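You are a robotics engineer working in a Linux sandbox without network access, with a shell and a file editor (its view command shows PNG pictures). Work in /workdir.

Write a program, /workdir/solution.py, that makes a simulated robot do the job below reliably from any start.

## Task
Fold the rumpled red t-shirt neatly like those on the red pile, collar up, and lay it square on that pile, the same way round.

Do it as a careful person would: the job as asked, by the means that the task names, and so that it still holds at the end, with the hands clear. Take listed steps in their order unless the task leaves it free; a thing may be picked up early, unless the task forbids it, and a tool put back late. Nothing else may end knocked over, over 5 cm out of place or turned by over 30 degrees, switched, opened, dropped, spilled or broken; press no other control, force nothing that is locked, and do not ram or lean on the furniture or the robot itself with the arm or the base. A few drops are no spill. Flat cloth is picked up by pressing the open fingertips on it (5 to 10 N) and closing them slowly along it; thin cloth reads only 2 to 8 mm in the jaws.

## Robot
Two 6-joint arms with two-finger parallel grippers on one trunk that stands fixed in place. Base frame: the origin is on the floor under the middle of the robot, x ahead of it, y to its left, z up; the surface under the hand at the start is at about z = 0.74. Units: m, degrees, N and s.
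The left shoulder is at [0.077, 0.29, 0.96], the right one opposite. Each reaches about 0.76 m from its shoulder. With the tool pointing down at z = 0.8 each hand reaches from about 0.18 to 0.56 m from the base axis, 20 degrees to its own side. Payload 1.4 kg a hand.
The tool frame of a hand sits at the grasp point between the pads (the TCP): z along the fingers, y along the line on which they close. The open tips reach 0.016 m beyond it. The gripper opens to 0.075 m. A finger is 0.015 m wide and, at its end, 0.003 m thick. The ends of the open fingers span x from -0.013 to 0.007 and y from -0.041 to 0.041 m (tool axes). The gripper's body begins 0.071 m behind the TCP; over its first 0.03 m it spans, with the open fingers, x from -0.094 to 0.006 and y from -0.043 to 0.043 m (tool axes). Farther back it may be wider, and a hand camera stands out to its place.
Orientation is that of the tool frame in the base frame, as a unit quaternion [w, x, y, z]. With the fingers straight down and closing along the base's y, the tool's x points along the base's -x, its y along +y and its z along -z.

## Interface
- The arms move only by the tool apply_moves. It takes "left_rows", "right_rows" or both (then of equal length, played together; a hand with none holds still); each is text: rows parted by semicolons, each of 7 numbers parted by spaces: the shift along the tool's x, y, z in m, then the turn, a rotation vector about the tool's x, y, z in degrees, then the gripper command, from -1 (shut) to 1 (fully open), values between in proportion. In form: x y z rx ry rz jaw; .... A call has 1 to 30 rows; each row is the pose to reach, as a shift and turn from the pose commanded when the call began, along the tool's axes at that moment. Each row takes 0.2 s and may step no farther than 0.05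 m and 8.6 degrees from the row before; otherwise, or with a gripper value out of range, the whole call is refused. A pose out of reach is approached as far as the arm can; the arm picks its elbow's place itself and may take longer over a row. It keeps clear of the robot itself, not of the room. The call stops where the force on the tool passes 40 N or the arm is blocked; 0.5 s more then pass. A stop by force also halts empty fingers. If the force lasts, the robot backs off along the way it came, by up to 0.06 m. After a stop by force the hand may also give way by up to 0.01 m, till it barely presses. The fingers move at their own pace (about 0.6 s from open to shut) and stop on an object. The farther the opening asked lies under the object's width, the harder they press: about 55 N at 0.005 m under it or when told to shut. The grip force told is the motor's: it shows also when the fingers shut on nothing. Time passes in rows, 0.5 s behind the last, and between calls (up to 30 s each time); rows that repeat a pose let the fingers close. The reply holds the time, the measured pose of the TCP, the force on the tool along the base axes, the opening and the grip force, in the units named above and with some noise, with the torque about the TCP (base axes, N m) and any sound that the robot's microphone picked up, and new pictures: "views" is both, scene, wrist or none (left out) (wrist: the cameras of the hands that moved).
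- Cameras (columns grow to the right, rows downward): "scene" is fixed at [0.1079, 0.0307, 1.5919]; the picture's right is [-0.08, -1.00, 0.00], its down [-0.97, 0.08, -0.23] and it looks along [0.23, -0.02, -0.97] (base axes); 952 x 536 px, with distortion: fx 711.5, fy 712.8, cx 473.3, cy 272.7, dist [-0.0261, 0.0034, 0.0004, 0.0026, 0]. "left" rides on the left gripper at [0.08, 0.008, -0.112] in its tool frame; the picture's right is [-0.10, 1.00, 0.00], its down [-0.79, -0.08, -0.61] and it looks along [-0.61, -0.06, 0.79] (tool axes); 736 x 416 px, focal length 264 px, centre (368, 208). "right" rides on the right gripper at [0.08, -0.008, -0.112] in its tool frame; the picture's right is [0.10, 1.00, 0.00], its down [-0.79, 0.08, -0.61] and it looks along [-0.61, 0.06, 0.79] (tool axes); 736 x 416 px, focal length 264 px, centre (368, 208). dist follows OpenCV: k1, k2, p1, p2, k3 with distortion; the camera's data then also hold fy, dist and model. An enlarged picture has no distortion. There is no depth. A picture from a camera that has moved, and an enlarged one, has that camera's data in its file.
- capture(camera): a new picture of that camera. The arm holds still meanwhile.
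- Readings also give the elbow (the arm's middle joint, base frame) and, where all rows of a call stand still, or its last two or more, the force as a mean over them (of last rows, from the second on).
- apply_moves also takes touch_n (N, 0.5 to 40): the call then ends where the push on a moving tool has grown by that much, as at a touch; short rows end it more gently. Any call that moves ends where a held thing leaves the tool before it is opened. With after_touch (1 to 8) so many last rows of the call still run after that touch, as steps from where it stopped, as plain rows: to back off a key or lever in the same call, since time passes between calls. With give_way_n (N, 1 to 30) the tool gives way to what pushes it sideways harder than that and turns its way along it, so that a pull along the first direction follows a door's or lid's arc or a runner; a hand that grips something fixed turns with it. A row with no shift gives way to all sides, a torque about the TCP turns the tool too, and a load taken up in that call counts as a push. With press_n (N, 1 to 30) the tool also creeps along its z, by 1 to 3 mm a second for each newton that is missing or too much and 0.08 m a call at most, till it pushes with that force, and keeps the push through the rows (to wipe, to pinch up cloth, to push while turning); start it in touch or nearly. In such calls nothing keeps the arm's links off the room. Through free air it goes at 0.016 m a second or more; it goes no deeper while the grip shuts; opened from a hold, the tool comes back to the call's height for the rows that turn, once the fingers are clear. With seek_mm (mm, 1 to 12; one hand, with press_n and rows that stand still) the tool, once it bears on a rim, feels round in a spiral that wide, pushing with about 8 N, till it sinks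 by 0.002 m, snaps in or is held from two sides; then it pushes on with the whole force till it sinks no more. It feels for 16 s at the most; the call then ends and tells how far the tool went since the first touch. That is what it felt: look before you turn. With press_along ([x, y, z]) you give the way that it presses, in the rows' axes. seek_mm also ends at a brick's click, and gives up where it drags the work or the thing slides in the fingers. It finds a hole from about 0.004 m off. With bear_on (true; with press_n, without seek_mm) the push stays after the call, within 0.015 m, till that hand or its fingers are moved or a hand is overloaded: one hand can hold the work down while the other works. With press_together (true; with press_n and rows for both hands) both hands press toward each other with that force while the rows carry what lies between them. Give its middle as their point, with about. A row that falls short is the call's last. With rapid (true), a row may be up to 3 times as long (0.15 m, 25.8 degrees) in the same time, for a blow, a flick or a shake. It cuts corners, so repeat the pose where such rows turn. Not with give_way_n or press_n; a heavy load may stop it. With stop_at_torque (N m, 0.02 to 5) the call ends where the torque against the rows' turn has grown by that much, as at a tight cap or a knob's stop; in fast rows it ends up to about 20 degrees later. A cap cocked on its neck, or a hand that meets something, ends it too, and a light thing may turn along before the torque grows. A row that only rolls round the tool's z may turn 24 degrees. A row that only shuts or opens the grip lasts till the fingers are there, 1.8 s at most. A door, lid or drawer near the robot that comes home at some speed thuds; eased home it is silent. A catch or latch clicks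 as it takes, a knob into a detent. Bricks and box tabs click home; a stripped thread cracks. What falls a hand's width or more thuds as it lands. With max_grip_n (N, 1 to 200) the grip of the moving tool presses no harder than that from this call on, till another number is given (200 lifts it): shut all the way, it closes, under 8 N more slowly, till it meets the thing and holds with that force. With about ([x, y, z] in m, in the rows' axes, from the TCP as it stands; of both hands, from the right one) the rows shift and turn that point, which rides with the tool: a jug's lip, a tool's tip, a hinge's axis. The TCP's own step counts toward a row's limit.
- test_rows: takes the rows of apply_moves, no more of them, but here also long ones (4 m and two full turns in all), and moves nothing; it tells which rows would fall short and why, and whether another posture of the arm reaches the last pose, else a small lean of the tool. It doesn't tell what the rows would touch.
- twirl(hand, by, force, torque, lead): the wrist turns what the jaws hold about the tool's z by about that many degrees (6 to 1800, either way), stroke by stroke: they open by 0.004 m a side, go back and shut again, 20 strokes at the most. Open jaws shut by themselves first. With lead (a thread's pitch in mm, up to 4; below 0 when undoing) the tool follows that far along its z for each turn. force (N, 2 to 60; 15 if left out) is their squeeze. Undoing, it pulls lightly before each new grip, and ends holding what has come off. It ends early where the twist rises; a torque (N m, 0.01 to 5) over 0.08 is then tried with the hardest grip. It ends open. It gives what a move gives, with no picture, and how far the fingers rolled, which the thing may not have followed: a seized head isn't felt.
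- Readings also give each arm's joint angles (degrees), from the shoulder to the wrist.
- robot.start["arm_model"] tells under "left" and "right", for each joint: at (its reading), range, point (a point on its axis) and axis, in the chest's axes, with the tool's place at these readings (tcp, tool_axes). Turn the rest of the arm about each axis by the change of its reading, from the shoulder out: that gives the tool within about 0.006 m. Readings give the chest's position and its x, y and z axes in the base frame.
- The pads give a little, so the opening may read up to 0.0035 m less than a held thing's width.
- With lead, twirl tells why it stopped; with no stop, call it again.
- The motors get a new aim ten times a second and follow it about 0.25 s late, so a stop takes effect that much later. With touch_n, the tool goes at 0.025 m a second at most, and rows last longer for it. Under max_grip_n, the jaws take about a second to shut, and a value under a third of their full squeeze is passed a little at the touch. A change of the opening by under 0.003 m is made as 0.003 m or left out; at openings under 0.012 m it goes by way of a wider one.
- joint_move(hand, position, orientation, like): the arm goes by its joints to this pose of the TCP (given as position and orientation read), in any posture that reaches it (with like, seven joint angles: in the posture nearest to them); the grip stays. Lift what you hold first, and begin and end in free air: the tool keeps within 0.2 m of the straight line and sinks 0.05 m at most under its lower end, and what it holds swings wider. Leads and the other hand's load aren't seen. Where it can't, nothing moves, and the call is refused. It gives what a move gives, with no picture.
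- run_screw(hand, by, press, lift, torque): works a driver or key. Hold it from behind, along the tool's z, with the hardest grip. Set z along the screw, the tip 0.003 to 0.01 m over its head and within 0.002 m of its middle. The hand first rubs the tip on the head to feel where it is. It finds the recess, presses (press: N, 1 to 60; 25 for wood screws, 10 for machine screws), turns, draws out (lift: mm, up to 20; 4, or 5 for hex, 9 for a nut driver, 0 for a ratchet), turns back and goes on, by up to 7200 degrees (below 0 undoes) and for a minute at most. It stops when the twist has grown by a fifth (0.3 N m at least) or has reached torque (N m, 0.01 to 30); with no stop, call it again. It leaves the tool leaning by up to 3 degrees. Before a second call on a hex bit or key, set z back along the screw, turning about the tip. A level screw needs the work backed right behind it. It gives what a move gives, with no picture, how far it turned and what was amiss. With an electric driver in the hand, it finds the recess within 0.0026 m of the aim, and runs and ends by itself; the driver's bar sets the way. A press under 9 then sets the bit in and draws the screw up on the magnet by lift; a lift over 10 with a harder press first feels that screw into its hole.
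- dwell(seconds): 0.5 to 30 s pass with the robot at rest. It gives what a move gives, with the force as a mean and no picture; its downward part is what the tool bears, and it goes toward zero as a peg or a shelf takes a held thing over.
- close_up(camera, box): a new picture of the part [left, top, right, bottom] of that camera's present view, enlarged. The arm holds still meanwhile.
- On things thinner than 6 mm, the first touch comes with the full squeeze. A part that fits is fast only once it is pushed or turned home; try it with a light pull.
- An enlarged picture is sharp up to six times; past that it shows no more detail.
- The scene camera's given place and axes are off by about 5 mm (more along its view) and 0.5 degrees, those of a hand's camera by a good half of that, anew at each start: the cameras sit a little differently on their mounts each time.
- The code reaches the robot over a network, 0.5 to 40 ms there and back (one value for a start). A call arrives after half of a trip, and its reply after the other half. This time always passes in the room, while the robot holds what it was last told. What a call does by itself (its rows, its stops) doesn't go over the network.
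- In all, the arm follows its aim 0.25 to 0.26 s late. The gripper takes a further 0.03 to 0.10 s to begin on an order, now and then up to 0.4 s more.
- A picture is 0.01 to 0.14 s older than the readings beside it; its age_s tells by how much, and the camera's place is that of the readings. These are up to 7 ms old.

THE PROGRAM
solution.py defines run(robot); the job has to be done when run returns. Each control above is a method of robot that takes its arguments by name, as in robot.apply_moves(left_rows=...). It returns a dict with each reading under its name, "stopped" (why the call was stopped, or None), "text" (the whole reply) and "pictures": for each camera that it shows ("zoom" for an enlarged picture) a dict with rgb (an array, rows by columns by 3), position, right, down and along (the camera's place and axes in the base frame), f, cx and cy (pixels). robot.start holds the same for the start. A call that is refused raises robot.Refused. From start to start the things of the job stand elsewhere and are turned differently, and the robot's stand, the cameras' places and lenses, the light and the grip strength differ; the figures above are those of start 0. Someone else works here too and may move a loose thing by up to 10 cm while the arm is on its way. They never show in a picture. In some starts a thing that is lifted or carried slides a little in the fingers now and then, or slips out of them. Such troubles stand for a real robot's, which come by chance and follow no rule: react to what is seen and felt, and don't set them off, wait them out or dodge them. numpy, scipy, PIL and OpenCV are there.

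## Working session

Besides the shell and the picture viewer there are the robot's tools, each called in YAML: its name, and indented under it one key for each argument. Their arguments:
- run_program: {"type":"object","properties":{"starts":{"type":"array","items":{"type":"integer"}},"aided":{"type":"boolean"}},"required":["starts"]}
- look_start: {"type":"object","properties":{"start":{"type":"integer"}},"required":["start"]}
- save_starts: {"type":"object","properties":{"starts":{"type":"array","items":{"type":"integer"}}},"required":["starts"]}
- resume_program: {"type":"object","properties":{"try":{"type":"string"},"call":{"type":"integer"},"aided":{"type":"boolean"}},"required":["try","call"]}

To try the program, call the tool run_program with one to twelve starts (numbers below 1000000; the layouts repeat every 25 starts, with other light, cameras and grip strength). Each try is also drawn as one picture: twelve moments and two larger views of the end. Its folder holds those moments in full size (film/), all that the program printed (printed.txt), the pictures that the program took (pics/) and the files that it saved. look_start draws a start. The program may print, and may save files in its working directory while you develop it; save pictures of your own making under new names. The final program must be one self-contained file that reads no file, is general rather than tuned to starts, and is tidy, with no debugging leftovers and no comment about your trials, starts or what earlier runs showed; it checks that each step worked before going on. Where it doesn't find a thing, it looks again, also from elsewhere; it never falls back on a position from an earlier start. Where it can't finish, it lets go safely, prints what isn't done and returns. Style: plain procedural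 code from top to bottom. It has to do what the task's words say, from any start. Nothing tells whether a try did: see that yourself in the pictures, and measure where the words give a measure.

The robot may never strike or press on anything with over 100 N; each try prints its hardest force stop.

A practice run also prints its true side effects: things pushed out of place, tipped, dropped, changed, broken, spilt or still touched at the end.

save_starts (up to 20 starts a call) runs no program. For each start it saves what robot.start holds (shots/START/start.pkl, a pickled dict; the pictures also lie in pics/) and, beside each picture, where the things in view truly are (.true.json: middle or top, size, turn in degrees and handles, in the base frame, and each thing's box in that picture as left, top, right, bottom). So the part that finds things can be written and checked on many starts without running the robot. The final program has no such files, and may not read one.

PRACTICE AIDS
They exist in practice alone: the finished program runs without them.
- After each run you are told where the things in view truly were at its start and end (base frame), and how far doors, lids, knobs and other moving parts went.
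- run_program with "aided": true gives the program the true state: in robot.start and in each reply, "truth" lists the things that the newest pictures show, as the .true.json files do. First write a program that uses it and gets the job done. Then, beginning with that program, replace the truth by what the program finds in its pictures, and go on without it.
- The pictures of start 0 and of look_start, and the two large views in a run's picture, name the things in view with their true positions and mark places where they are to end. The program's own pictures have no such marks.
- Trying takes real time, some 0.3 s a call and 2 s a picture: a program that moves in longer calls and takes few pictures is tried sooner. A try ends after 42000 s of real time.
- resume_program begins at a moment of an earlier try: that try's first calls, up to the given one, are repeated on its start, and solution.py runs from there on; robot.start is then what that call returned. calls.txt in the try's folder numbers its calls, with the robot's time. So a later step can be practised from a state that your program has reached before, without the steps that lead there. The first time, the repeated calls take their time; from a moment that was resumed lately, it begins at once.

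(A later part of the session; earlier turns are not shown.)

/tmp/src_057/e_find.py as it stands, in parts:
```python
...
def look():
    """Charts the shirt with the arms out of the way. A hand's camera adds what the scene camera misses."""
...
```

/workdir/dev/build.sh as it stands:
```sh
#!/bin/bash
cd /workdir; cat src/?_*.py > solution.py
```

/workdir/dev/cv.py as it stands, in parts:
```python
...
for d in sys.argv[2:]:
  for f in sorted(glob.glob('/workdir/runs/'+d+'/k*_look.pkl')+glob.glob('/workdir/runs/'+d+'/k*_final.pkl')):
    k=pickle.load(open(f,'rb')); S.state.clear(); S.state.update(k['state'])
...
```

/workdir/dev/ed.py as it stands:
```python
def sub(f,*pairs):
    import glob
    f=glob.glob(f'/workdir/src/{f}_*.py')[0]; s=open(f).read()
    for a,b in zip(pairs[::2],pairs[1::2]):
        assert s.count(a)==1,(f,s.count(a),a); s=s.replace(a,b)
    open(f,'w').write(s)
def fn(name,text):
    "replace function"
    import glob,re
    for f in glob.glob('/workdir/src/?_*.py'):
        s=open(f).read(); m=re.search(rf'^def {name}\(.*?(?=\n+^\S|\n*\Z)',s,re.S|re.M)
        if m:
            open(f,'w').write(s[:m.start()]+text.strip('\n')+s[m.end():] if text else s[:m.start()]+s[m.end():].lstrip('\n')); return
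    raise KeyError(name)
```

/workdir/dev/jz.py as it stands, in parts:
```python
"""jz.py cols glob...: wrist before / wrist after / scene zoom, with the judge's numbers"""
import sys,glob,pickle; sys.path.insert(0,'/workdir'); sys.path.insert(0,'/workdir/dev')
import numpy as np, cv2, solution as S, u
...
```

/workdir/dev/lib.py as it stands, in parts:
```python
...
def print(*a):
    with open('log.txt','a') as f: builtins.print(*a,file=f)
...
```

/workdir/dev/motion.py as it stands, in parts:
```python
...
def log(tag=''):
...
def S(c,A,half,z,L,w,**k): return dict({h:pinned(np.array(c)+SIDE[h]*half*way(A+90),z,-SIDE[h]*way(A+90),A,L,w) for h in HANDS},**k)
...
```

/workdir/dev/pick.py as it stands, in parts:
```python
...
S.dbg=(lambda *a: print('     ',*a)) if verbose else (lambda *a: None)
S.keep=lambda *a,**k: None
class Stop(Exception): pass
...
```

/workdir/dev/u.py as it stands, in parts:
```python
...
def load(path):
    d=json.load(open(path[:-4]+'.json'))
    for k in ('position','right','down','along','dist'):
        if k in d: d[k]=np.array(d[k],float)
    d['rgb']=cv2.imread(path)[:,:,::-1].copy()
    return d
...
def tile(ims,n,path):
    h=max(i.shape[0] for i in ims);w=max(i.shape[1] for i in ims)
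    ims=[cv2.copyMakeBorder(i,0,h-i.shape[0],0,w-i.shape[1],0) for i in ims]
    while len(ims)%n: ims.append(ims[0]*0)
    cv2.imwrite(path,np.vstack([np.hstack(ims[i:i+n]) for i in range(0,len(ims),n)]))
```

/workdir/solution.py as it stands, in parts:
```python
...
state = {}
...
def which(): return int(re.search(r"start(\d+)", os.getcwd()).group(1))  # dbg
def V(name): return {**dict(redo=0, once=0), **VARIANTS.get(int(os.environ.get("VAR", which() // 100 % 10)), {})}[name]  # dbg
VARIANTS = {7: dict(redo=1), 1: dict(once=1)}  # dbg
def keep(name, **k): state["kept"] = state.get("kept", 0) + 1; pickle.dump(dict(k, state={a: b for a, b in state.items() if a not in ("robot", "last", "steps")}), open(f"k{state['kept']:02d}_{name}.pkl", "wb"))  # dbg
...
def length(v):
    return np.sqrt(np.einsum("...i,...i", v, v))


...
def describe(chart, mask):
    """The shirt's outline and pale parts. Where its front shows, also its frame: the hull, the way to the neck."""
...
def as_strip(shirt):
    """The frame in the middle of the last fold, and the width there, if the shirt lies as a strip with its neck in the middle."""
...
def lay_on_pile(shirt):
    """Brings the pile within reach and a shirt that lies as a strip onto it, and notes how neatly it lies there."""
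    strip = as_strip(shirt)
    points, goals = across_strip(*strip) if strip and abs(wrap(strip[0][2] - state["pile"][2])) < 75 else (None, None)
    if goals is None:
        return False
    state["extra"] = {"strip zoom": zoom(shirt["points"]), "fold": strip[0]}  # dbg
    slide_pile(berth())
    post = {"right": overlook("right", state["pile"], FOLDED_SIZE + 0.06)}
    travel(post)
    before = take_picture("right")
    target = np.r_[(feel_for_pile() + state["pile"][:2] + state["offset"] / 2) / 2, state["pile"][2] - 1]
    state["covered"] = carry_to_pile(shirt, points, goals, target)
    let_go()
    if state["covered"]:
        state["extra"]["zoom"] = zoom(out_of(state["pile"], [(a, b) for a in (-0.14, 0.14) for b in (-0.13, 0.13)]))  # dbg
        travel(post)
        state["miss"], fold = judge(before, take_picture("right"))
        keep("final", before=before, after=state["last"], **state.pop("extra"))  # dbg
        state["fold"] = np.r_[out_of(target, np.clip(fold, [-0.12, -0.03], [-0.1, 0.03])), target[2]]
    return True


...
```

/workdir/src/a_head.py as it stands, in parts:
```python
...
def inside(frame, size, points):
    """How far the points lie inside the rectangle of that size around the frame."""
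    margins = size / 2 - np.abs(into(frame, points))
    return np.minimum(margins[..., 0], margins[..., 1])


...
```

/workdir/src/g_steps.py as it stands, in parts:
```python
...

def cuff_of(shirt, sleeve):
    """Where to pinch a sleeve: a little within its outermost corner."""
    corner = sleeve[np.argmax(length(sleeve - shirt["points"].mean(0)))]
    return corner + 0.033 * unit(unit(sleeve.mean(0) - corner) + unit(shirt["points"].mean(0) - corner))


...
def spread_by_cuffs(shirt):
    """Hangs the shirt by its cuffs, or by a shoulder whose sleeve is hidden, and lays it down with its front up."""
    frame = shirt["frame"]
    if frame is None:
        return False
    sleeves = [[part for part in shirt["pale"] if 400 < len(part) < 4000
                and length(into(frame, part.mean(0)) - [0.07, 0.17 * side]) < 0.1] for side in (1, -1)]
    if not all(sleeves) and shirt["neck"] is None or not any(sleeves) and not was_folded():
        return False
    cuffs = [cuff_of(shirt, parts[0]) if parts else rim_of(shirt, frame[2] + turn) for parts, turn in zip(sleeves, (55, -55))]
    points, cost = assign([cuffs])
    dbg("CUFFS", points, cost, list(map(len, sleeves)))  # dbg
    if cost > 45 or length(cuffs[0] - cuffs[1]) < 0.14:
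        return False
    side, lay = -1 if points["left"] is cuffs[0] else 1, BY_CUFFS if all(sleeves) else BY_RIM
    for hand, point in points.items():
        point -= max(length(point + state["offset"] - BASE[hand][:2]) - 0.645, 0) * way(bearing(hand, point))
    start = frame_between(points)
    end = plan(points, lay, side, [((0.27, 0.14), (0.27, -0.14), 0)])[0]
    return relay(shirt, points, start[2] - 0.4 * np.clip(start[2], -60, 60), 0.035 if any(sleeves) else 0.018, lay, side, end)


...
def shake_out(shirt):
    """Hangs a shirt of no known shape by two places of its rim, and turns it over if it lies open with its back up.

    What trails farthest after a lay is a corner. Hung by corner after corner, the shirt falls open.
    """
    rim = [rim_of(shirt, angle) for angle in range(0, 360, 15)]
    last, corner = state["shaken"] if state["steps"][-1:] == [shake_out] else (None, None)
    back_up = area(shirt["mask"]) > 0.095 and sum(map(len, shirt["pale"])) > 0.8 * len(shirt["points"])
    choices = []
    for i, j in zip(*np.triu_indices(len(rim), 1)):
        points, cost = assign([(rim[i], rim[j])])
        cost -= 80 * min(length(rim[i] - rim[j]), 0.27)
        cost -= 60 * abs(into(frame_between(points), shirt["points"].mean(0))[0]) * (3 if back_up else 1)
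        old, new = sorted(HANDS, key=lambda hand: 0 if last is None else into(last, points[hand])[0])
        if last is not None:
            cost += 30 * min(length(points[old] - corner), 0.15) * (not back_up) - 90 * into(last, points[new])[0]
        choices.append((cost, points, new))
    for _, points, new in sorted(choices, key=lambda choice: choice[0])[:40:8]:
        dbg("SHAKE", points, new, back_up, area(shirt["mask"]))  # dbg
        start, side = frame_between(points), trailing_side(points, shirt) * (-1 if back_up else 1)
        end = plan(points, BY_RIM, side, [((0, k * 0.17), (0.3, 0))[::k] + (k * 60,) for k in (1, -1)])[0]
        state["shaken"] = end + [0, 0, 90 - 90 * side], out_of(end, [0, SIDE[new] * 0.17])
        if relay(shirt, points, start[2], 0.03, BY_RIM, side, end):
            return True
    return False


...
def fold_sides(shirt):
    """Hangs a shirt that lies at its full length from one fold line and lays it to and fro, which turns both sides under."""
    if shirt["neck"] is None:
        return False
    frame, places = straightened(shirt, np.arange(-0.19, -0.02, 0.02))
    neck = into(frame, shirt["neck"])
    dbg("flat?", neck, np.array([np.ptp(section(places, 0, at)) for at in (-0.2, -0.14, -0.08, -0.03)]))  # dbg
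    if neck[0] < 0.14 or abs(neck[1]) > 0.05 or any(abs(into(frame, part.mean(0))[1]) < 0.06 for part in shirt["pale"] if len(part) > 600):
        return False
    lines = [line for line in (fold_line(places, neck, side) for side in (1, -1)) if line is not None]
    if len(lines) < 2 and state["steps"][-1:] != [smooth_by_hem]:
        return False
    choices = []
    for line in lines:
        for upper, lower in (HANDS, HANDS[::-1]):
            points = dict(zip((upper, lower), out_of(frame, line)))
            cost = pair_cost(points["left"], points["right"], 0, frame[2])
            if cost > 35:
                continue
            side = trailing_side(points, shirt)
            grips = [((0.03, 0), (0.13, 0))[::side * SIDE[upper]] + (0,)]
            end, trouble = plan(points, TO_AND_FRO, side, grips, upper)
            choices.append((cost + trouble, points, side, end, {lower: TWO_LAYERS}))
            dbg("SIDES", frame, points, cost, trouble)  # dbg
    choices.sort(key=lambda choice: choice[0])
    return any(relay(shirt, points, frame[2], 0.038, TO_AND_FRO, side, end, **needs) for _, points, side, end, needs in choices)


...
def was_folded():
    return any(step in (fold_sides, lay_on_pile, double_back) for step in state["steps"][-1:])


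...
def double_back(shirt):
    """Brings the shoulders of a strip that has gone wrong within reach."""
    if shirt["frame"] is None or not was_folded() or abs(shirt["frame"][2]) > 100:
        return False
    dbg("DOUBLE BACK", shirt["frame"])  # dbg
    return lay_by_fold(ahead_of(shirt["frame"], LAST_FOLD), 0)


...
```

```bash
cd /workdir && python3 - <<'E'
import sys; sys.path.insert(0,'/workdir/dev')
from ed import *
sub('a','dict(redo=0, once=0)','dict(redo=0, once=0, strip=0)','1: dict(once=1)}','1: dict(once=1), 2: dict(strip=1, once=1)}')
sub('g','''    strip = as_strip(shirt)
''','''    strip = as_strip(shirt)
    if V("strip") and state["steps"].count(fold_sides) < 2: return False  # dbg
''')
E
dev/build.sh; python3 -m pyflakes solution.py 2>/dev/null | head; python3 dev/pick.py '057_start4147/k14' ; python3 - <<'E'
import sys,glob,pickle; sys.path.insert(0,'/workdir')
import numpy as np, solution as S
S.dbg=lambda *a: print('  ',*a)
S.V=lambda n:0
class Stop(Exception): pass
def stop(*a,**k): raise Stop
S.grasp=S.travel=stop
for r in ('057_start4147/k14','057_start4134/k14','050_start3020/k14','057_start4147/k50'):
    k=pickle.load(open(f'/workdir/runs/{r}_look.pkl','rb')); S.state.clear(); S.state.update(k['state']); S.state['steps']=[S.fold_sides]
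    sh=S.describe(k['chart'],k['mask']); print(r)
    for st in (S.spread_by_cuffs,S.double_back):
        try: print(st.__name__,st(sh))
        except Stop: print(st.__name__,'taken')
E
```

```text
057_start4147: 057_start4147/k14
   CUFFS {'left': array([0.598, 0.317]), 'right': array([0.617, 0.209])} 143.86888664100795 [0, 0]
spread_by_cuffs False
   DOUBLE BACK [ 0.445  0.23  18.381]
   plan [ 0.41   0.218 18.381] -> [ 0.255  0.26  -7.5  ] side 1 cost 0.3
   stance {'left': array([108.,   9., -28.]), 'right': array([78.,  6., 29.])} [(3, 3), (24, 21), (3, 3), (24, 21)]
double_back taken
057_start4134/k14
   CUFFS {'left': array([0.635, 0.287]), 'right': array([0.652, 0.177])} 167.50055482159402 [0, 0]
spread_by_cuffs False
   DOUBLE BACK [ 0.474  0.207 20.217]
   plan [ 0.44   0.194 20.217] -> [  0.345   0.26  -22.5  ] side 1 cost 0.5
   stance {'left': array([110.,  10., -28.]), 'right': array([80.,  6., 34.])} [(3, 3), (41, 37), (4, 3), (41, 37)]
double_back taken
050_start3020/k14
   CUFFS {'left': array([0.646, 0.13 ]), 'right': array([0.674, 0.016])} 16.443996284431016 [0, 0]
spread_by_cuffs False
   DOUBLE BACK [ 0.505  0.026 12.48 ]
   plan [ 0.469  0.018 12.48 ] -> [ 0.345 -0.1    7.5  ] side 1 cost 0.1
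   stance {'left': array([-78.,   6., -29.]), 'right': array([-78.,  -4.,  20.])} [(2, 1), (2, 1), (1, 0), (0, 0)]
double_back taken
057_start4147/k50
   CUFFS {'left': array([0.557, 0.176]), 'right': array([0.46 , 0.079])} 4.572974085650879 [0, 0]
spread_by_cuffs False
   DOUBLE BACK [  0.414   0.246 -55.432]
   plan [  0.393   0.277 -55.432] -> [  0.285   0.28  -22.5  ] side 1 cost 0.4
   stance {'left': array([ 35., -16., -11.]), 'right': array([35., 29., 20.])} [(1, 1), (43, 25), (7, 6), (47, 29)]
double_back taken
Traceback (most recent call last):
  File "/workdir/dev/pick.py", line 22, in <module>
    if step(shirt): taken=step; break
       ~~~~^^^^^^^
  File "/workdir/solution.py", line 1353, in lay_on_pile
    if V("strip") and state["steps"].count(fold_sides) < 2: return False  # dbg
       ~^^^^^^^^^
  File "/workdir/solution.py", line 73, in V
    def V(name): return {**dict(redo=0, once=0, strip=0), **VARIANTS.get(int(os.environ.get("VAR", which() // 100 % 10)), {})}[name]  # dbg
                                                                                                   ~~~~~^^
  File "/workdir/solution.py", line 72, in which
    def which(): return int(re.search(r"start(\d+)", os.getcwd()).group(1))  # dbg
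                            ^^^^^^^^^^^^^^^^^^^^^^^^^^^^^^^^^^^^^^^^^^^
AttributeError: 'NoneType' object has no attribute 'group'
```

```bash
cd /workdir && python3 - <<'E'
import sys; sys.path.insert(0,'/workdir/dev')
from ed import *
fn('was_folded','''
def follows(*steps):
    return any(step in steps for step in state["steps"][-1:])
''')
s=open('/workdir/src/g_steps.py').read()
f='''def follows(*steps):
    return any(step in steps for step in state["steps"][-1:])


'''
s=s.replace(f,'').replace('def cuff_of(',f.replace('    return any','    """Whether the last step taken was one of these."""\n    return any')+'def cuff_of(',1)
open('/workdir/src/g_steps.py','w').write(s)
sub('g','not any(sleeves) and not was_folded()','not any(sleeves) and not follows(lay_on_pile, double_back)',
'or not was_folded() or','or not follows(fold_sides, lay_on_pile) or',
'length(cuffs[0] - cuffs[1]) < 0.14','length(cuffs[0] - cuffs[1]) < 0.115',
'if state["steps"][-1:] == [shake_out] else','if follows(shake_out) else',
'and state["steps"][-1:] != [smooth_by_hem]:','and not follows(smooth_by_hem):')
E
dev/build.sh; sed -i 's/^S.keep=lambda \*a,\*\*k: None/S.keep=lambda *a,**k: None; S.V=lambda n:0/' dev/pick.py; python3 dev/pick.py '057_start4109/k*'; grep -n "follows" solution.py | cut -c1-150
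```

```text
057_start4109: 01 open_h 0s | 05 spread 0s | 08 smooth 0s | 11 fold_s 0s | 14 lay_on 1s | 1026:def follows(*steps):
1078:    if not all(sleeves) and shirt["neck"] is None or not any(sleeves) and not follows(lay_on_pile, double_back):
1121:    last, corner = state["shaken"] if follows(shake_out) else (None, None)
1184:    if len(lines) < 2 and not follows(smooth_by_hem):
1397:    if shirt["frame"] is None or not follows(fold_sides, lay_on_pile) or abs(shirt["frame"][2]) > 100:
```

run_program:
  starts: [5014,5019,5022,5047,5209,5201]

```text
start 5014: the program ran to its end; ended at 622 s after 393 calls; force stops 0; side effects: none; picture: runs/058_start5014/film.png
truly, at the start (base frame, m): red t-shirt middle [0.464, 0.276, 0.762], its own corners (two of the hem, then the upper outer ends) [[0.437, 0.227, 0.743], [0.463, 0.283, 0.742], [0.527, 0.246, 0.741], [0.359, 0.342, 0.741]], the middle of its top edge [0.479, 0.332, 0.742], 22% lying open; folded red t-shirt middle [0.658, 0.026, 0.771], turned -44.0 degrees; folded red t-shirt middle [0.671, 0.028, 0.75], turned -46.0 degrees
truly, at the end (base frame, m): red t-shirt middle [0.656, 0.029, 0.796], its own corners (two of the hem, then the upper outer ends) [[0.682, 0.104, 0.785], [0.765, 0.002, 0.776], [0.677, 0.079, 0.806], [0.716, 0.1, 0.783]], the middle of its top edge [0.739, 0.087, 0.783], 28% lying open
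truly, parts that move: flat card box inner wall turns from 90 (shut) to 0 (open) degrees: -0 at the start, -0 to -0 on the way, -0 at the end; flat card box wall top turns from 90 (shut) to 0 (open) degrees: -0 at the start, -0 to -0 on the way, -0 at the end; flat card box front wall turns from 90 (shut) to 0 (open) degrees: -0 at the start, -0 to -0 on the way, -0 at the end; flat card box right front ear turns from 90 (shut) to 0 (open) degrees: -0 at the start, -0 to -0 on the way, -0 at the end; flat card box left front ear turns from 90 (shut) to 0 (open) degrees: -0 at the start, -0 to -0 on the way, -0 at the end
Not done: time.

start 5019: the program ran to its end; ended at 533 s after 324 calls; force stops 0; side effects: none; picture: runs/058_start5019/film.png
truly, at the start (base frame, m): red t-shirt middle [0.498, 0.231, 0.762], its own corners (two of the hem, then the upper outer ends) [[0.47, 0.182, 0.743], [0.497, 0.238, 0.742], [0.561, 0.2, 0.741], [0.394, 0.298, 0.742]], the middle of its top edge [0.514, 0.286, 0.742], 22% lying open; folded red t-shirt middle [0.658, 0.026, 0.771], turned -44.0 degrees
truly, at the end (base frame, m): red t-shirt middle [0.641, 0.021, 0.796], its own corners (two of the hem, then the upper outer ends) [[0.691, 0.089, 0.793], [0.735, 0.066, 0.787], [0.648, 0.102, 0.806], [0.701, 0.034, 0.795]], the middle of its top edge [0.725, 0.083, 0.786], 26% lying open
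truly, parts that move: flat card box inner wall turns from 90 (shut) to 0 (open) degrees: -0 at the start, -0 to -0 on the way, -0 at the end; flat card box wall top turns from 90 (shut) to 0 (open) degrees: -0 at the start, -0 to -0 on the way, -0 at the end; flat card box front wall turns from 90 (shut) to 0 (open) degrees: -0 at the start, -0 to -0 on the way, -0 at the end; flat card box right front ear turns from 90 (shut) to 0 (open) degrees: -0 at the start, -0 to -0 on the way, -0 at the end
Done: the shirt lies folded on the pile.

start 5022: the program ran to its end; ended at 558 s after 370 calls; force stops 0; side effects: none; picture: runs/058_start5022/film.png
truly, at the start (base frame, m): red t-shirt middle [0.375, 0.265, 0.762], its own corners (two of the hem, then the upper outer ends) [[0.354, 0.214, 0.743], [0.374, 0.272, 0.742], [0.441, 0.243, 0.741], [0.264, 0.319, 0.741]], the middle of its top edge [0.384, 0.322, 0.742], 22% lying open; folded red t-shirt middle [0.587, 0.026, 0.771], turned -44.0 degrees; folded red t-shirt middle [0.6, 0.028, 0.75], turned -46.0 degrees
truly, at the end (base frame, m): red t-shirt middle [0.571, 0.017, 0.794], its own corners (two of the hem, then the upper outer ends) [[0.569, 0.164, 0.776], [0.708, -0.01, 0.776], [0.584, 0.09, 0.795], [0.597, 0.023, 0.793]], the middle of its top edge [0.631, 0.113, 0.783], 30% lying open
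truly, parts that move: flat card box inner wall turns from 90 (shut) to 0 (open) degrees: -0 at the start, -0 to -0 on the way, -0 at the end; flat card box wall top turns from 90 (shut) to 0 (open) degrees: -0 at the start, -0 to -0 on the way, -0 at the end; flat card box front wall turns from 90 (shut) to 0 (open) degrees: -0 at the start, -0 to -0 on the way, -0 at the end; flat card box right front ear turns from 90 (shut) to 0 (open) degrees: -0 at the start, -0 to -0 on the way, -0 at the end; flat card box left front ear turns from 90 (shut) to 0 (open) degrees: -0 at the start, -0 to -0 on the way, -0 at the end
Not done: time.

start 5047: the program ran to its end; ended at 342 s after 223 calls; force stops 0; side effects: none; picture: runs/058_start5047/film.png
truly, at the start (base frame, m): red t-shirt middle [0.375, 0.265, 0.762], its own corners (two of the hem, then the upper outer ends) [[0.354, 0.214, 0.743], [0.374, 0.272, 0.742], [0.441, 0.243, 0.741], [0.264, 0.319, 0.741]], the middle of its top edge [0.384, 0.322, 0.742], 22% lying open; folded red t-shirt middle [0.587, 0.026, 0.771], turned -44.0 degrees; folded red t-shirt middle [0.6, 0.028, 0.75], turned -46.0 degrees
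truly, at the end (base frame, m): red t-shirt middle [0.583, 0.009, 0.794], its own corners (two of the hem, then the upper outer ends) [[0.594, 0.159, 0.786], [0.683, 0.038, 0.791], [0.603, 0.084, 0.797], [0.622, -0.011, 0.79]], the middle of its top edge [0.646, 0.096, 0.79], 28% lying open
truly, parts that move: flat card box inner wall turns from 90 (shut) to 0 (open) degrees: -0 at the start, -0 to -0 on the way, -0 at the end; flat card box wall top turns from 90 (shut) to 0 (open) degrees: -0 at the start, -0 to -0 on the way, -0 at the end; flat card box front wall turns from 90 (shut) to 0 (open) degrees: -0 at the start, -0 to -0 on the way, -0 at the end; flat card box left front ear turns from 90 (shut) to 0 (open) degrees: -0 at the start, -0 to -0 on the way, -0 at the end
Done: the shirt lies folded on the pile.

start 5209: the program ran to its end; ended at 546 s after 343 calls; force stops 0; side effects: none; picture: runs/058_start5209/film.png
truly, at the start (base frame, m): red t-shirt middle [0.493, 0.259, 0.762], its own corners (two of the hem, then the upper outer ends) [[0.466, 0.211, 0.743], [0.493, 0.266, 0.742], [0.556, 0.229, 0.741], [0.39, 0.326, 0.742]], the middle of its top edge [0.51, 0.315, 0.742], 22% lying open; folded red t-shirt middle [0.658, 0.026, 0.771], turned -44.0 degrees
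truly, at the end (base frame, m): red t-shirt middle [0.639, 0.006, 0.797], its own corners (two of the hem, then the upper outer ends) [[0.681, 0.089, 0.784], [0.725, 0.027, 0.786], [0.671, 0.087, 0.801], [0.698, -0.02, 0.792]], the middle of its top edge [0.716, 0.095, 0.784], 26% lying open
truly, parts that move: flat card box inner wall turns from 90 (shut) to 0 (open) degrees: -0 at the start, -0 to -0 on the way, -0 at the end; flat card box wall top turns from 90 (shut) to 0 (open) degrees: -0 at the start, -0 to -0 on the way, -0 at the end; flat card box front wall turns from 90 (shut) to 0 (open) degrees: -0 at the start, -0 to -0 on the way, -0 at the end; flat card box right front ear turns from 90 (shut) to 0 (open) degrees: -0 at the start, -0 to -0 on the way, -0 at the end; flat card box left front ear turns from 90 (shut) to 0 (open) degrees: -0 at the start, -0 to -0 on the way, -0 at the end
Not done: once.

start 5201: the program ran to its end; ended at 219 s after 145 calls; force stops 0; side effects: none; picture: runs/058_start5201/film.png
truly, at the start (base frame, m): red t-shirt middle [0.349, 0.043, 0.762], its own corners (two of the hem, then the upper outer ends) [[0.296, 0.026, 0.743], [0.354, 0.048, 0.742], [0.373, -0.023, 0.741], [0.321, 0.163, 0.741]], the middle of its top edge [0.4, 0.071, 0.742], 22% lying open; folded red t-shirt middle [0.383, -0.247, 0.771], turned -89.0 degrees; folded red t-shirt middle [0.394, -0.254, 0.75], turned -91.0 degrees; bolt pack middle [0.28, -0.497, 0.748], turned -83.0 degrees; fuse pack middle [0.355, -0.497, 0.748], turned -95.0 degrees
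truly, at the end (base frame, m): red t-shirt middle [0.373, -0.241, 0.8], its own corners (two of the hem, then the upper outer ends) [[0.48, -0.211, 0.786], [0.46, -0.244, 0.784], [0.418, -0.211, 0.806], [0.348, -0.284, 0.79]], the middle of its top edge [0.483, -0.233, 0.792], 21% lying open; bolt pack middle [0.28, -0.497, 0.748], turned -83.0 degrees; flat card box right front ear middle [0.241, -0.67, 0.741], turned to -0.0 degrees (shut 90.0, open 0.0); fuse pack middle [0.355, -0.497, 0.748], turned -95.0 degrees; flat card box inner wall middle [0.36, -0.607, 0.741], turned to -0.0 degrees (shut 90.0, open 0.0); flat card box wall top middle [0.36, -0.638, 0.741], turned to -0.0 degrees (shut 90.0, open 0.0); flat card box right side middle [0.241, -0.77, 0.741], turned to -0.0 degrees (shut 90.0, open 0.0); flat card box front wall middle [0.36, -0.669, 0.741], turned to -0.0 degrees (shut 90.0, open 0.0); balancer pack middle [0.435, -0.497, 0.749], turned -86.0 degrees; flat card box middle [0.36, -0.77, 0.741], turned -180.0 degrees; flat card box right back ear middle [0.241, -0.87, 0.741], turned to 0.0 degrees (shut 90.0, open 0.0); folded red t-shirt middle [0.383, -0.247, 0.771], turned -89.0 degrees; folded red t-shirt middle [0.394, -0.254, 0.75], turned -91.0 degrees
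truly, parts that move: flat card box inner wall turns from 90 (shut) to 0 (open) degrees: -0 at the start, -0 to -0 on the way, -0 at the end; flat card box left front ear turns from 90 (shut) to 0 (open) degrees: -0 at the start, -0 to -0 on the way, -0 at the end; flat card box wall top turns from 90 (shut) to 0 (open) degrees: -0 at the start, -0 to -0 on the way, -0 at the end; flat card box front wall turns from 90 (shut) to 0 (open) degrees: -0 at the start, -0 to -0 on the way, -0 at the end; flat card box back wall turns from 90 (shut) to 0 (open) degrees: -0 at the start, -0 to -0 on the way, -0 at the end; flat card box right front ear turns from 90 (shut) to 0 (open) degrees: -0 at the start, -0 to -0 on the way, -0 at the end; flat card box right side turns from 90 (shut) to 0 (open) degrees: -0 at the start, -0 to -0 on the way, -0 at the end; flat card box right back ear turns from 90 (shut) to 0 (open) degrees: 0 at the start, 0 to 0 on the way, 0 at the end
Not done: once.
```

```bash
cd /workdir; cat > dev/steps.sh <<'E'
#!/bin/bash
for r in "$@"; do echo == $r; grep -E "SIDES|HEM|CUFFS|OPEN|SHAKE|DRAW|ONTO|JUDGE|TAKE|DOUBLE|marks|strip\?|stopped|out of reach" $r/log.txt | sed -E 's/^\[([0-9]+)\|[0-9.]+\] /\1 /; s/strip\? \[[^]]*\] \[[^]]*\]/strip?/; s/ \|.*\[.(.*hand out of reach).*\((row[^)]*)\).*/ \1 \2/' | /workdir/dev/f 170 | sed -E "s/'//g; s/([0-9]\.[0-9]{3})[0-9e-]{5,}/\1/g; s/\(|\)|left: |right: /&/g; s/[()]//g; s/left:/L/; s/right:/R/; s/np.float64//g" | awk '!(/strip\?/ && /widths \[\.[23]/)' | sed -E '/JUDGE/s/([0-9])\.[0-9]+/\1/g' | cut -c1-140; done
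E
chmod +x dev/steps.sh; dev/steps.sh runs/058_*
```

```text
== runs/058_start5014
5 OPEN HEAP -178.450 [.405 .202] [.443 .016] .05538614214758161
465 strip? widths [.148 .213 .234 .255 .269 .281 .291 .343 .358 .408] ends [-.215 .176] neck [.152 -.011] [2630 2378]
465 CUFFS {L [.408 .472] R [.576 .137]} 6.833 [1 1]
747 HEM {L [.275 .425] R [.283 .151]} .044604345610001046
1016 SIDES [.449 .286 -4.31] {L [.598 .202] R [.225 .222]} 3.196 24.375
1411 strip? widths [.165 .197 .182 .165 .158 .16 .161 .162 .159 .157 .158] ends [-.233 .18] neck [.153 -.009] []
1421 ONTO PILE [.432 .192 19.336] [.665 .036 46.134]
1728 marks [.093 -.007] wanted [.071 -.010727695479640458]
1884 marks [.076 -.013] wanted [.071 -.010727695479640458]
1925 JUDGE crease 14 size [212 199] low [-114 -115] high [97 84] out 8 neck [73 -13] hull [-68 3] miss 24 [91 97]
1925 TAKE OFF [.587 -.048 46.134]
2404 strip? widths [. . . . . . .116 .177 .202 .234 .257] ends [-.031 .18] neck [.139 .032] [788]
2404 CUFFS {L [.499 .312] R [.432 .1]} .0019933225777080247 [0 1]
2682 CUFFS {L [.473 .468] R [.542 .151]} 2.797 [1 1]
3002 SHAKE {L [.407 .451] R [.35  .174]} right False .07948
3276 SHAKE {L [.296 .155] R [.571 .115]} right True .112956
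3499 HEM {L [.307 .132] R [.553 .142]} 7.672
3757 SIDES [.46 .282 -.055] {L [.608 .2] R [.237 .21]} 3.038 24.356
4012 DOUBLE BACK [.477 .212 9.285]
4319 strip? widths [. . . . . . .198 .219 .237 .256 .274] ends [-.045 .165] neck [.145 .006] [680 219]
4319 CUFFS {L [.52  .306] R [.389 .112]} .10381893947592988 [0 1]
4600 SHAKE {L [.311 .269] R [.529 .101]} right False .07103999999999999
4726 SHAKE {L [.311 .273] R [.527 .116]} right False .071092
4919 HEM {L [.326 .449] R [.31  .163]} .0005951008954548739
5118 SIDES [.457 .286 -5.449] {L [.602 .202] R [.229 .234]} 4.008 24.393
5412 strip? widths [.18 .172 .163 .164 .161 .161 .16 .157 .156 .158 .16] ends [-.248 .172] neck [.148 -.007] []
5420 ONTO PILE [.447 .197 19.785] [.666 .038 46.434]
5513 right hand out of reach row 1: joint 6 at its end 1 is at the shoulder
5672 marks [.083 -.018] wanted [.071 -.007904769983359497]
5797 marks [.079 -.007] wanted [.071 -.007904769983359497]
5830 JUDGE crease 18 size [219 228] low [-115 -119] high [103 108] out 14 neck [78 -16] hull [-58 21] miss 46 [92 97]
== runs/058_start5019
5 OPEN HEAP -174.709 [.442 .161] [.492 -.022] .06237250786553361
470 strip? widths [.168 .184 .219 .245 .265 .278 .285 .343 .414] ends [-.227 .192] neck [.155 -.006] [2379 2083]
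470 CUFFS {L [.413 .461] R [.55  .097]} .4551588400286151 [1 1]
753 HEM {L [.269 .445] R [.291 .161]} .008124351161932183
1034 SIDES [.459 .273 -9.901] {L [.604 .178] R [.226 .231]} 4.122 24.574
1421 strip? widths [.191 .184 .172 .166 .167 .166 .165 .164 .164 .163 .162] ends [-.25 .176] neck [.149 -.009] []
1430 ONTO PILE [.447 .209 15.497] [.662 .034 46.018]
1736 marks [.082 -.012] wanted [.071 -.012455623896161259]
1768 JUDGE crease 15 size [222 193] low [-114 -107] high [108 86] out 3 neck [100 -.775] hull [-58 -7] miss 30 [98 97]
1768 TAKE OFF [.587 -.053 46.018]
2191 strip? widths [. . . . . . .143 .198 .222 .249 .265] ends [-.046 .166] neck [.143 .031] [236]
2191 CUFFS {L [.508 .336] R [.415 .113]} .016668951626768798 [0 0]
2567 SHAKE {L [.314 .257] R [.558 .151]} right False .07571599999999999
2799 left hand out of reach row 21: joint 4 6 at its end 1 is at the shoulder
2817 left hand out of reach row 3: joint 4 6 at its end 1 is at the shoulder
2835 HEM {L [.433 .462] R [.323 .201]} 1.219
3093 SIDES [.441 .289 -2.678] {L [.594 .206] R [.215 .217]} 3.394 24.518
3323 strip? widths [.187 .188 .18 .183 .181 .179 .175 .171 .168 .163 .157] ends [-.247 .179] neck [.153 -.007] []
3331 ONTO PILE [.446 .206 14.95] [.662 .035 46.081]
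3560 marks [.079 -.021] wanted [.071 -.013143881279280081]
3591 JUDGE crease 17 size [225 200] low [-114 -114] high [110 85] out 9 neck [78 -14] hull [-55 -10] miss 24 [97 98]
3591 TAKE OFF [.586 -.051 46.081]
3949 strip? widths [. . . . . . .115 .178 .206 .231 .249] ends [-.044 .178] neck [.152 -.002] []
3949 CUFFS {L [.511 .316] R [.432 .108]} .016813271177552457 [0 0]
4318 SHAKE {L [.456 .521] R [.384 .232]} right False .053736
4610 HEM {L [.241 .221] R [.491 .061]} .03390586773332492
4789 SIDES [.46 .28 -7.23] {L [.618 .187] R [.235 .23]} 4.080 24.541
4947 strip? widths [.18 .177 .171 .168 .166 .166 .164 .164 .162 .16 .16] ends [-.249 .175] neck [.15 -.009] []
4955 ONTO PILE [.443 .207 14.264] [.663 .033 46.294]
5130 marks [.084 -.022] wanted [.071 -.013560339184343947]
5253 marks [.081 -.028] wanted [.071 -.013560339184343947]
5373 marks [.071 -.019] wanted [.071 -.013560339184343947]
5405 JUDGE crease 18 size [212 191] low [-116 -91] high [96 100] out 8 neck [70 -8] hull [-79 12] miss 15 [97 98]
== runs/058_start5022
5 OPEN HEAP -170.015 [.327 .189] [.391 .011] .06407728208975286
489 strip? widths [.145 .227 .256 .283 .306 .307 .391 .392] ends [-.219 .207] neck [.155 -.044] [2716 1558]
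489 CUFFS {L [.276 .435] R [.535 .162]} 1.773 [1 1]
801 HEM {L [.27  .389] R [.299 .109]} .00046780409506166676
1099 SIDES [.43 .314 -7.639] {L [.582 .226] R [.2  .271]} 8.445 14.525
1561 strip? widths [.18 .197 .21 .203 .194 .189 .185 .181 .177 .171] ends [-.25 .181] neck [.156 .018] []
1561 DOUBLE BACK [.457 .204 17.315]
1900 strip? widths [. . . . . .079 .21 .221 .218 .222 .223] ends [-.057 .173] neck [.147 .007] []
1900 CUFFS {L [.476 .316] R [.421 .148]} .6730062322526573 [0 0]
2444 CUFFS {L [.56  .328] R [.461 .066]} 1.643 [1 0]
2720 SHAKE {L [.311 .262] R [.389 -.006]} right False .08639999999999999
3111 HEM {L [.241 .443] R [.199 .169]} 2.079
3363 SIDES [.423 .299 -13.035] {L [.568 .197] R [.194 .275]} 11.220 14.522
3650 strip? widths [.19 .2 .204 .199 .189 .18 .173 .173 .171 .165] ends [-.25 .178] neck [.153 .004] [118]
3650 DOUBLE BACK [.463 .201 19.129]
3895 strip? widths [. . . . . .055 .208 .236 .257 .269 .275] ends [-.058 .191] neck [.144 -.035] [901]
3895 CUFFS {L [.428 .369] R [.416 .137]} .0012072487224936395 [1 0]
4186 SHAKE {L [.654 .259] R [.465 .072]} right False .053592
4537 HEM {L [.224 .367] R [.324 .101]} .0798380976561989
4733 HEM {L [.216 .467] R [.19  .202]} 5.369
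4943 CUFFS {L [.549 .406] R [.424 .096]} 7.248 [1 1]
5144 SIDES [.457 .289 .571] {L [.602 .229] R [.241 .21]} 3.120 14.390
5337 strip? widths [.197 .199 .195 .189 .185 .181 .179 .175 .172 .166] ends [-.251 .179] neck [.153 .005] [117]
5346 ONTO PILE [.422 .198 12.509] [.579 .018 45.902]
5571 marks [.07 .008] wanted [.071 -.0010856456829918604]
5603 JUDGE crease 56 size [185 221] low [-115 -106] high [69 114] out 7 neck [39 7] hull [-80 4] miss 41 [90 105]
== runs/058_start5047
5 OPEN HEAP -167.158 [.325 .193] [.398 .018] .07530704478096234
486 strip? widths [.163 .23 .237 .249 .262 .278 .39] ends [-.227 .205] neck [.155 -.039] [2461 1473]
486 CUFFS {L [.282 .431] R [.545 .176]} 8.104 [1 1]
854 HEM {L [.255 .393] R [.276 .115]} .0027591938243002197
1158 SIDES [.422 .306 -9.264] {L [.57  .223] R [.201 .276]} 9.085 15.810
1533 strip? widths [.182 .189 .201 .198 .195 .188 .183 .179 .173 .167 .161] ends [-.247 .181] neck [.153 .017] []
1533 DOUBLE BACK [.441 .224 23.122]
1781 strip? widths [. . . . . . .216 .24 .261 .277 .275] ends [-.055 .174] neck [.147 -.017] [933 256]
1781 CUFFS {L [.391 .363] R [.403 .128]} 3.376 [1 0]
2230 SHAKE {L [.49  .309] R [.435 .071]} right False .046759999999999996
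2609 strip? widths [.13 .248 .277 .296 .31 .319 .319 .315 .291 .322 .321] ends [-.218 .191] neck [.147 -.049] [2127]
2609 HEM {L [.433 .45] R [.205 .411]} 329.388
2609 CUFFS {L [.569 .244] R [.358 .089]} .030201281848024016 [1 0]
2977 HEM {L [.302 .358] R [.219 .087]} 6.903
3250 SIDES [.422 .285 -14.429] {L [.558 .174] R [.197 .273]} 12.376 15.830
3250 SIDES [.422 .285 -14.429] {R [.558 .174] L [.197 .273]} 30.770 54.979
3527 strip? widths [.188 .19 .187 .181 .18 .176 .173 .168 .163 .159 .154] ends [-.249 .177] neck [.151 .004] []
3538 ONTO PILE [.41 .221 12.424] [.576 .021 46.017]
3760 marks [.068 .011] wanted [.071 -.003245938717550633]
3887 marks [.07 -.001] wanted [.071 -.003245938717550633]
3922 JUDGE crease 20 size [214 195] low [-115 -107] high [98 88] out 1 neck [63 .051] hull [-75 -10] miss 16 [108 107]
== runs/058_start5201
4 OPEN HEAP 141.153 [.245 .041] [.282 -.145] .13224182114081265
492 strip? widths [.161 .199 .232 .262 .283 .339 .401 .45 .405] ends [-.191 .188] neck [.157 .001] [2353 2276]
492 CUFFS {L [.228 .169] R [.577 .013]} .5336569017573792 [1 1]
743 HEM {L [.318 .195] R [.322 -.075]} .002057865732268539
1008 SIDES [.443 .096 -.951] {L [.604 .176] R [.225 .176]} 3.107 .9092843677438596
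1008 SIDES [.443 .096 -.951] {L [.602 .024] R [.227 .022]} .13105151950300076 1.495
1008 SIDES [.443 .096 -.951] {R [.602 .024] L [.227 .022]} .38830699128244767 3.256
1209 strip? widths [.162 .16 .16 .16 .16 .16 .159 .16 .159 .159 .16] ends [-.247 .173] neck [.15 -.007] []
1209 DOUBLE BACK [.471 .077 26.629]
1564 strip? widths [. . . . . . .164 .18 .186 .21 .23] ends [-.039 .167] neck [.147 -.003] []
1564 CUFFS {L [.462 .171] R [.484 -.048]} 9.226 [0 0]
1892 SIDES [.465 .052 -7.257] {L [.626 .102] R [.257 .148]} 4.747 .956348225496085
1892 SIDES [.465 .052 -7.257] {R [.626 .102] L [.257 .148]} 28.134 3.343
1892 SIDES [.465 .052 -7.257] {L [.596 -.048] R [.247 .009]} 2.912 1.560
1892 SIDES [.465 .052 -7.257] {R [.596 -.048] L [.247 .009]} .029112655269387035 3.248
2155 strip? widths [.151 .154 .157 .157 .157 .155 .153 .149 .146 .141 .135] ends [-.251 .174] neck [.153 .014] []
2163 ONTO PILE [.43 .018 -10.027] [.38 -.242 .886]
2467 marks [.079 -.006] wanted [.071 -.0016138426932914883]
2495 JUDGE crease 22 size [219 171] low [-111 -85] high [108 86] out 2 neck [80 -.947] hull [-68 6] miss 10 [101 99]
== runs/058_start5209
5 OPEN HEAP -175.367 [.431 .198] [.479 .015] .07930634662953032
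458 strip? widths [.15 .172 .19 .216 .23 .24 .298 .342 .41 .412 .404] ends [-.212 .194] neck [.153 -.017] [2613 2318]
458 CUFFS {L [.533 .46] R [.485 .071]} .42336149407569834 [1 1]
733 HEM {L [.244 .477] R [.242 .193]} .057834051374706326
962 SIDES [.438 .289 -7.519] {L [.584 .195] R [.211 .236]} 4.573 25.096
1202 strip? widths [.185 .179 .174 .173 .171 .169 .165 .163 .158 .154 .153] ends [-.25 .175] neck [.152 .013] []
1202 DOUBLE BACK [.468 .233 15.767]
1539 strip? widths [. . . . . .178 .187 .199 .207 .221] ends [-.044 .169] neck [.149 .004] []
1539 CUFFS {L [.527 .311] R [.446 .135]} 1.073 [0 0]
1809 CUFFS {L [.496 .459] R [.536 .244]} 68.557 [1 0]
1809 SHAKE {L [.203 .464] R [.221 .212]} right False .104672
2183 SIDES [.509 .305 -18.772] {L [.637 .2] R [.294 .306]} 23.193 25.172
2183 HEM {L [.361 .502] R [.275 .243]} 4.184
2473 SIDES [.412 .284 -9.321] {L [.56  .186] R [.195 .248]} 7.568 25.113
2476 right hand out of reach row 16: the arm would meet the other arm; short by .006 m and .0 degrees
2480 SIDES [.412 .284 -9.215] {L [.56  .187] R [.195 .248]} 7.562 25.114
2483 right hand out of reach row 16: the arm would meet the other arm; short by .008 m and .0 degrees
2486 HEM {L [.227 .456] R [.191 .189]} 10.979
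2671 HEM {L [.248 .45] R [.185 .195]} 14.079
2962 CUFFS {L [.554 .403] R [.493 .087]} .053128520193346136 [1 1]
3221 SIDES [.442 .331 -2.589] {L [.592 .257] R [.231 .264]} 4.507 25.071
3464 strip? widths [.198 .205 .195 .186 .182 .182 .179 .176 .174 .169 .162] ends [-.25 .172] neck [.15 .004] []
3464 DOUBLE BACK [.458 .221 15.903]
3676 strip? widths [. . . . . .198 .213 .228 .242 .252] ends [-.047 .172] neck [.147 .015] [140]
3676 CUFFS {L [.511 .33] R [.413 .125]} .18255102246917543 [0 0]
4075 SHAKE {L [.341 .261] R [.539 .173]} right False .055535999999999995
4490 HEM {L [.351 .479] R [.264 .214]} 1.074
4707 SIDES [.414 .276 -15.606] {L [.554 .165] R [.198 .267]} 9.400 25.159
4707 SIDES [.414 .276 -15.606] {R [.554 .165] L [.198 .267]} 21.321 44.379
4875 strip? widths [.176 .175 .169 .165 .163 .162 .162 .161 .163 .163 .156] ends [-.25 .176] neck [.153 .01] []
4884 ONTO PILE [.422 .212 13.194] [.649 .022 45.91]
5088 marks [.065 .003] wanted [.071 .0035764163831183676]
5118 JUDGE crease 16 size [214 186] low [-116 -99] high [97 87] out 7 neck [64 -.659] hull [-70 .869] miss 13 [100 100]
```

```bash
cd /workdir && cat dev/st.py
```

```text
"""st.py glob: per lay: strip zoom, held lays, end"""
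import sys,glob,pickle; sys.path.insert(0,'/workdir'); sys.path.insert(0,'/workdir/dev')
import numpy as np, cv2, solution as S, u
def top(p,fr,z,H=440,W=300,res=.001):
    g=np.stack(np.meshgrid((H/2-np.arange(H))*res,(W/2-np.arange(W))*res,indexing='ij'),-1)
    c,r,_=S.project(p,np.dstack([S.out_of(fr,g),np.full((H,W),S.TABLE+z)]))
    return cv2.remap(p['rgb'],c.astype(np.float32),r.astype(np.float32),cv2.INTER_CUBIC)[...,::-1].copy()
T=[]; n=int(sys.argv[2])
for d in sorted(sum([glob.glob(f'/workdir/runs/{g}') for g in sys.argv[1].split(',')],[])):
    name=d.split('start')[1]; row=[]
    for f in sorted(glob.glob(d+'/k*_laid.pkl')+glob.glob(d+'/k*_final.pkl')):
        k=pickle.load(open(f,'rb')); S.state.clear(); S.state.update(k['state']); pile=S.state['pile']
        if 'scene' in k: row.append(top(k['scene'],pile,0.058))
        else:
            s=top(k['strip zoom'],k['fold'],0.006) if k.get('strip zoom') else row[0]*0
            cv2.putText(s,name,(2,14),0,0.5,(255,0,0),1)
            T+=[s,row[0],row[-1],top(k['zoom'],pile,0.058) if k.get('zoom') else row[0]*0]; row=[]
u.tile(T,n,'/workdir/pics/a.png')
```

```bash
cd /workdir && cat > dev/sv.py <<'E'
"""sv.py cols runs...: scene picture (top view) at each look. only=regex on previous step via env"""
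import sys,glob,pickle,os,re; sys.path.insert(0,'/workdir'); sys.path.insert(0,'/workdir/dev')
import numpy as np, cv2, solution as S, u
T=[]
for d in sys.argv[2:]:
  for f in sorted(glob.glob('/workdir/runs/'+d+'/k*_look.pkl')):
    k=pickle.load(open(f,'rb')); S.state.clear(); S.state.update(k['state'])
    im=np.uint8([[0,0,0],[200,200,200],[160,0,0],[150,170,255],[40,40,190]])[k['chart']]
    im[np.abs(S.inside(S.state['table'],S.TABLE_SIZE,S.GRID))<0.0015]=(0,120,0)
    c=int((S.state['table'][1]+0.8)/0.002); im=im[10:310,max(c-160,0):max(c-160,0)+320][::-1,::-1]
    im=cv2.resize(im,None,fx=.62,fy=.62,interpolation=cv2.INTER_AREA)
    cv2.putText(im,f.split('start')[1][:8],(2,12),0,0.45,(255,0,0),1); T.append(im)
u.tile(T,int(sys.argv[1]),'/workdir/pics/a.png')
E
python3 dev/sv.py 10 058_start5014 058_start5019 058_start5022 058_start5047 058_start5209 058_start5201
```

```text
(no output)
```

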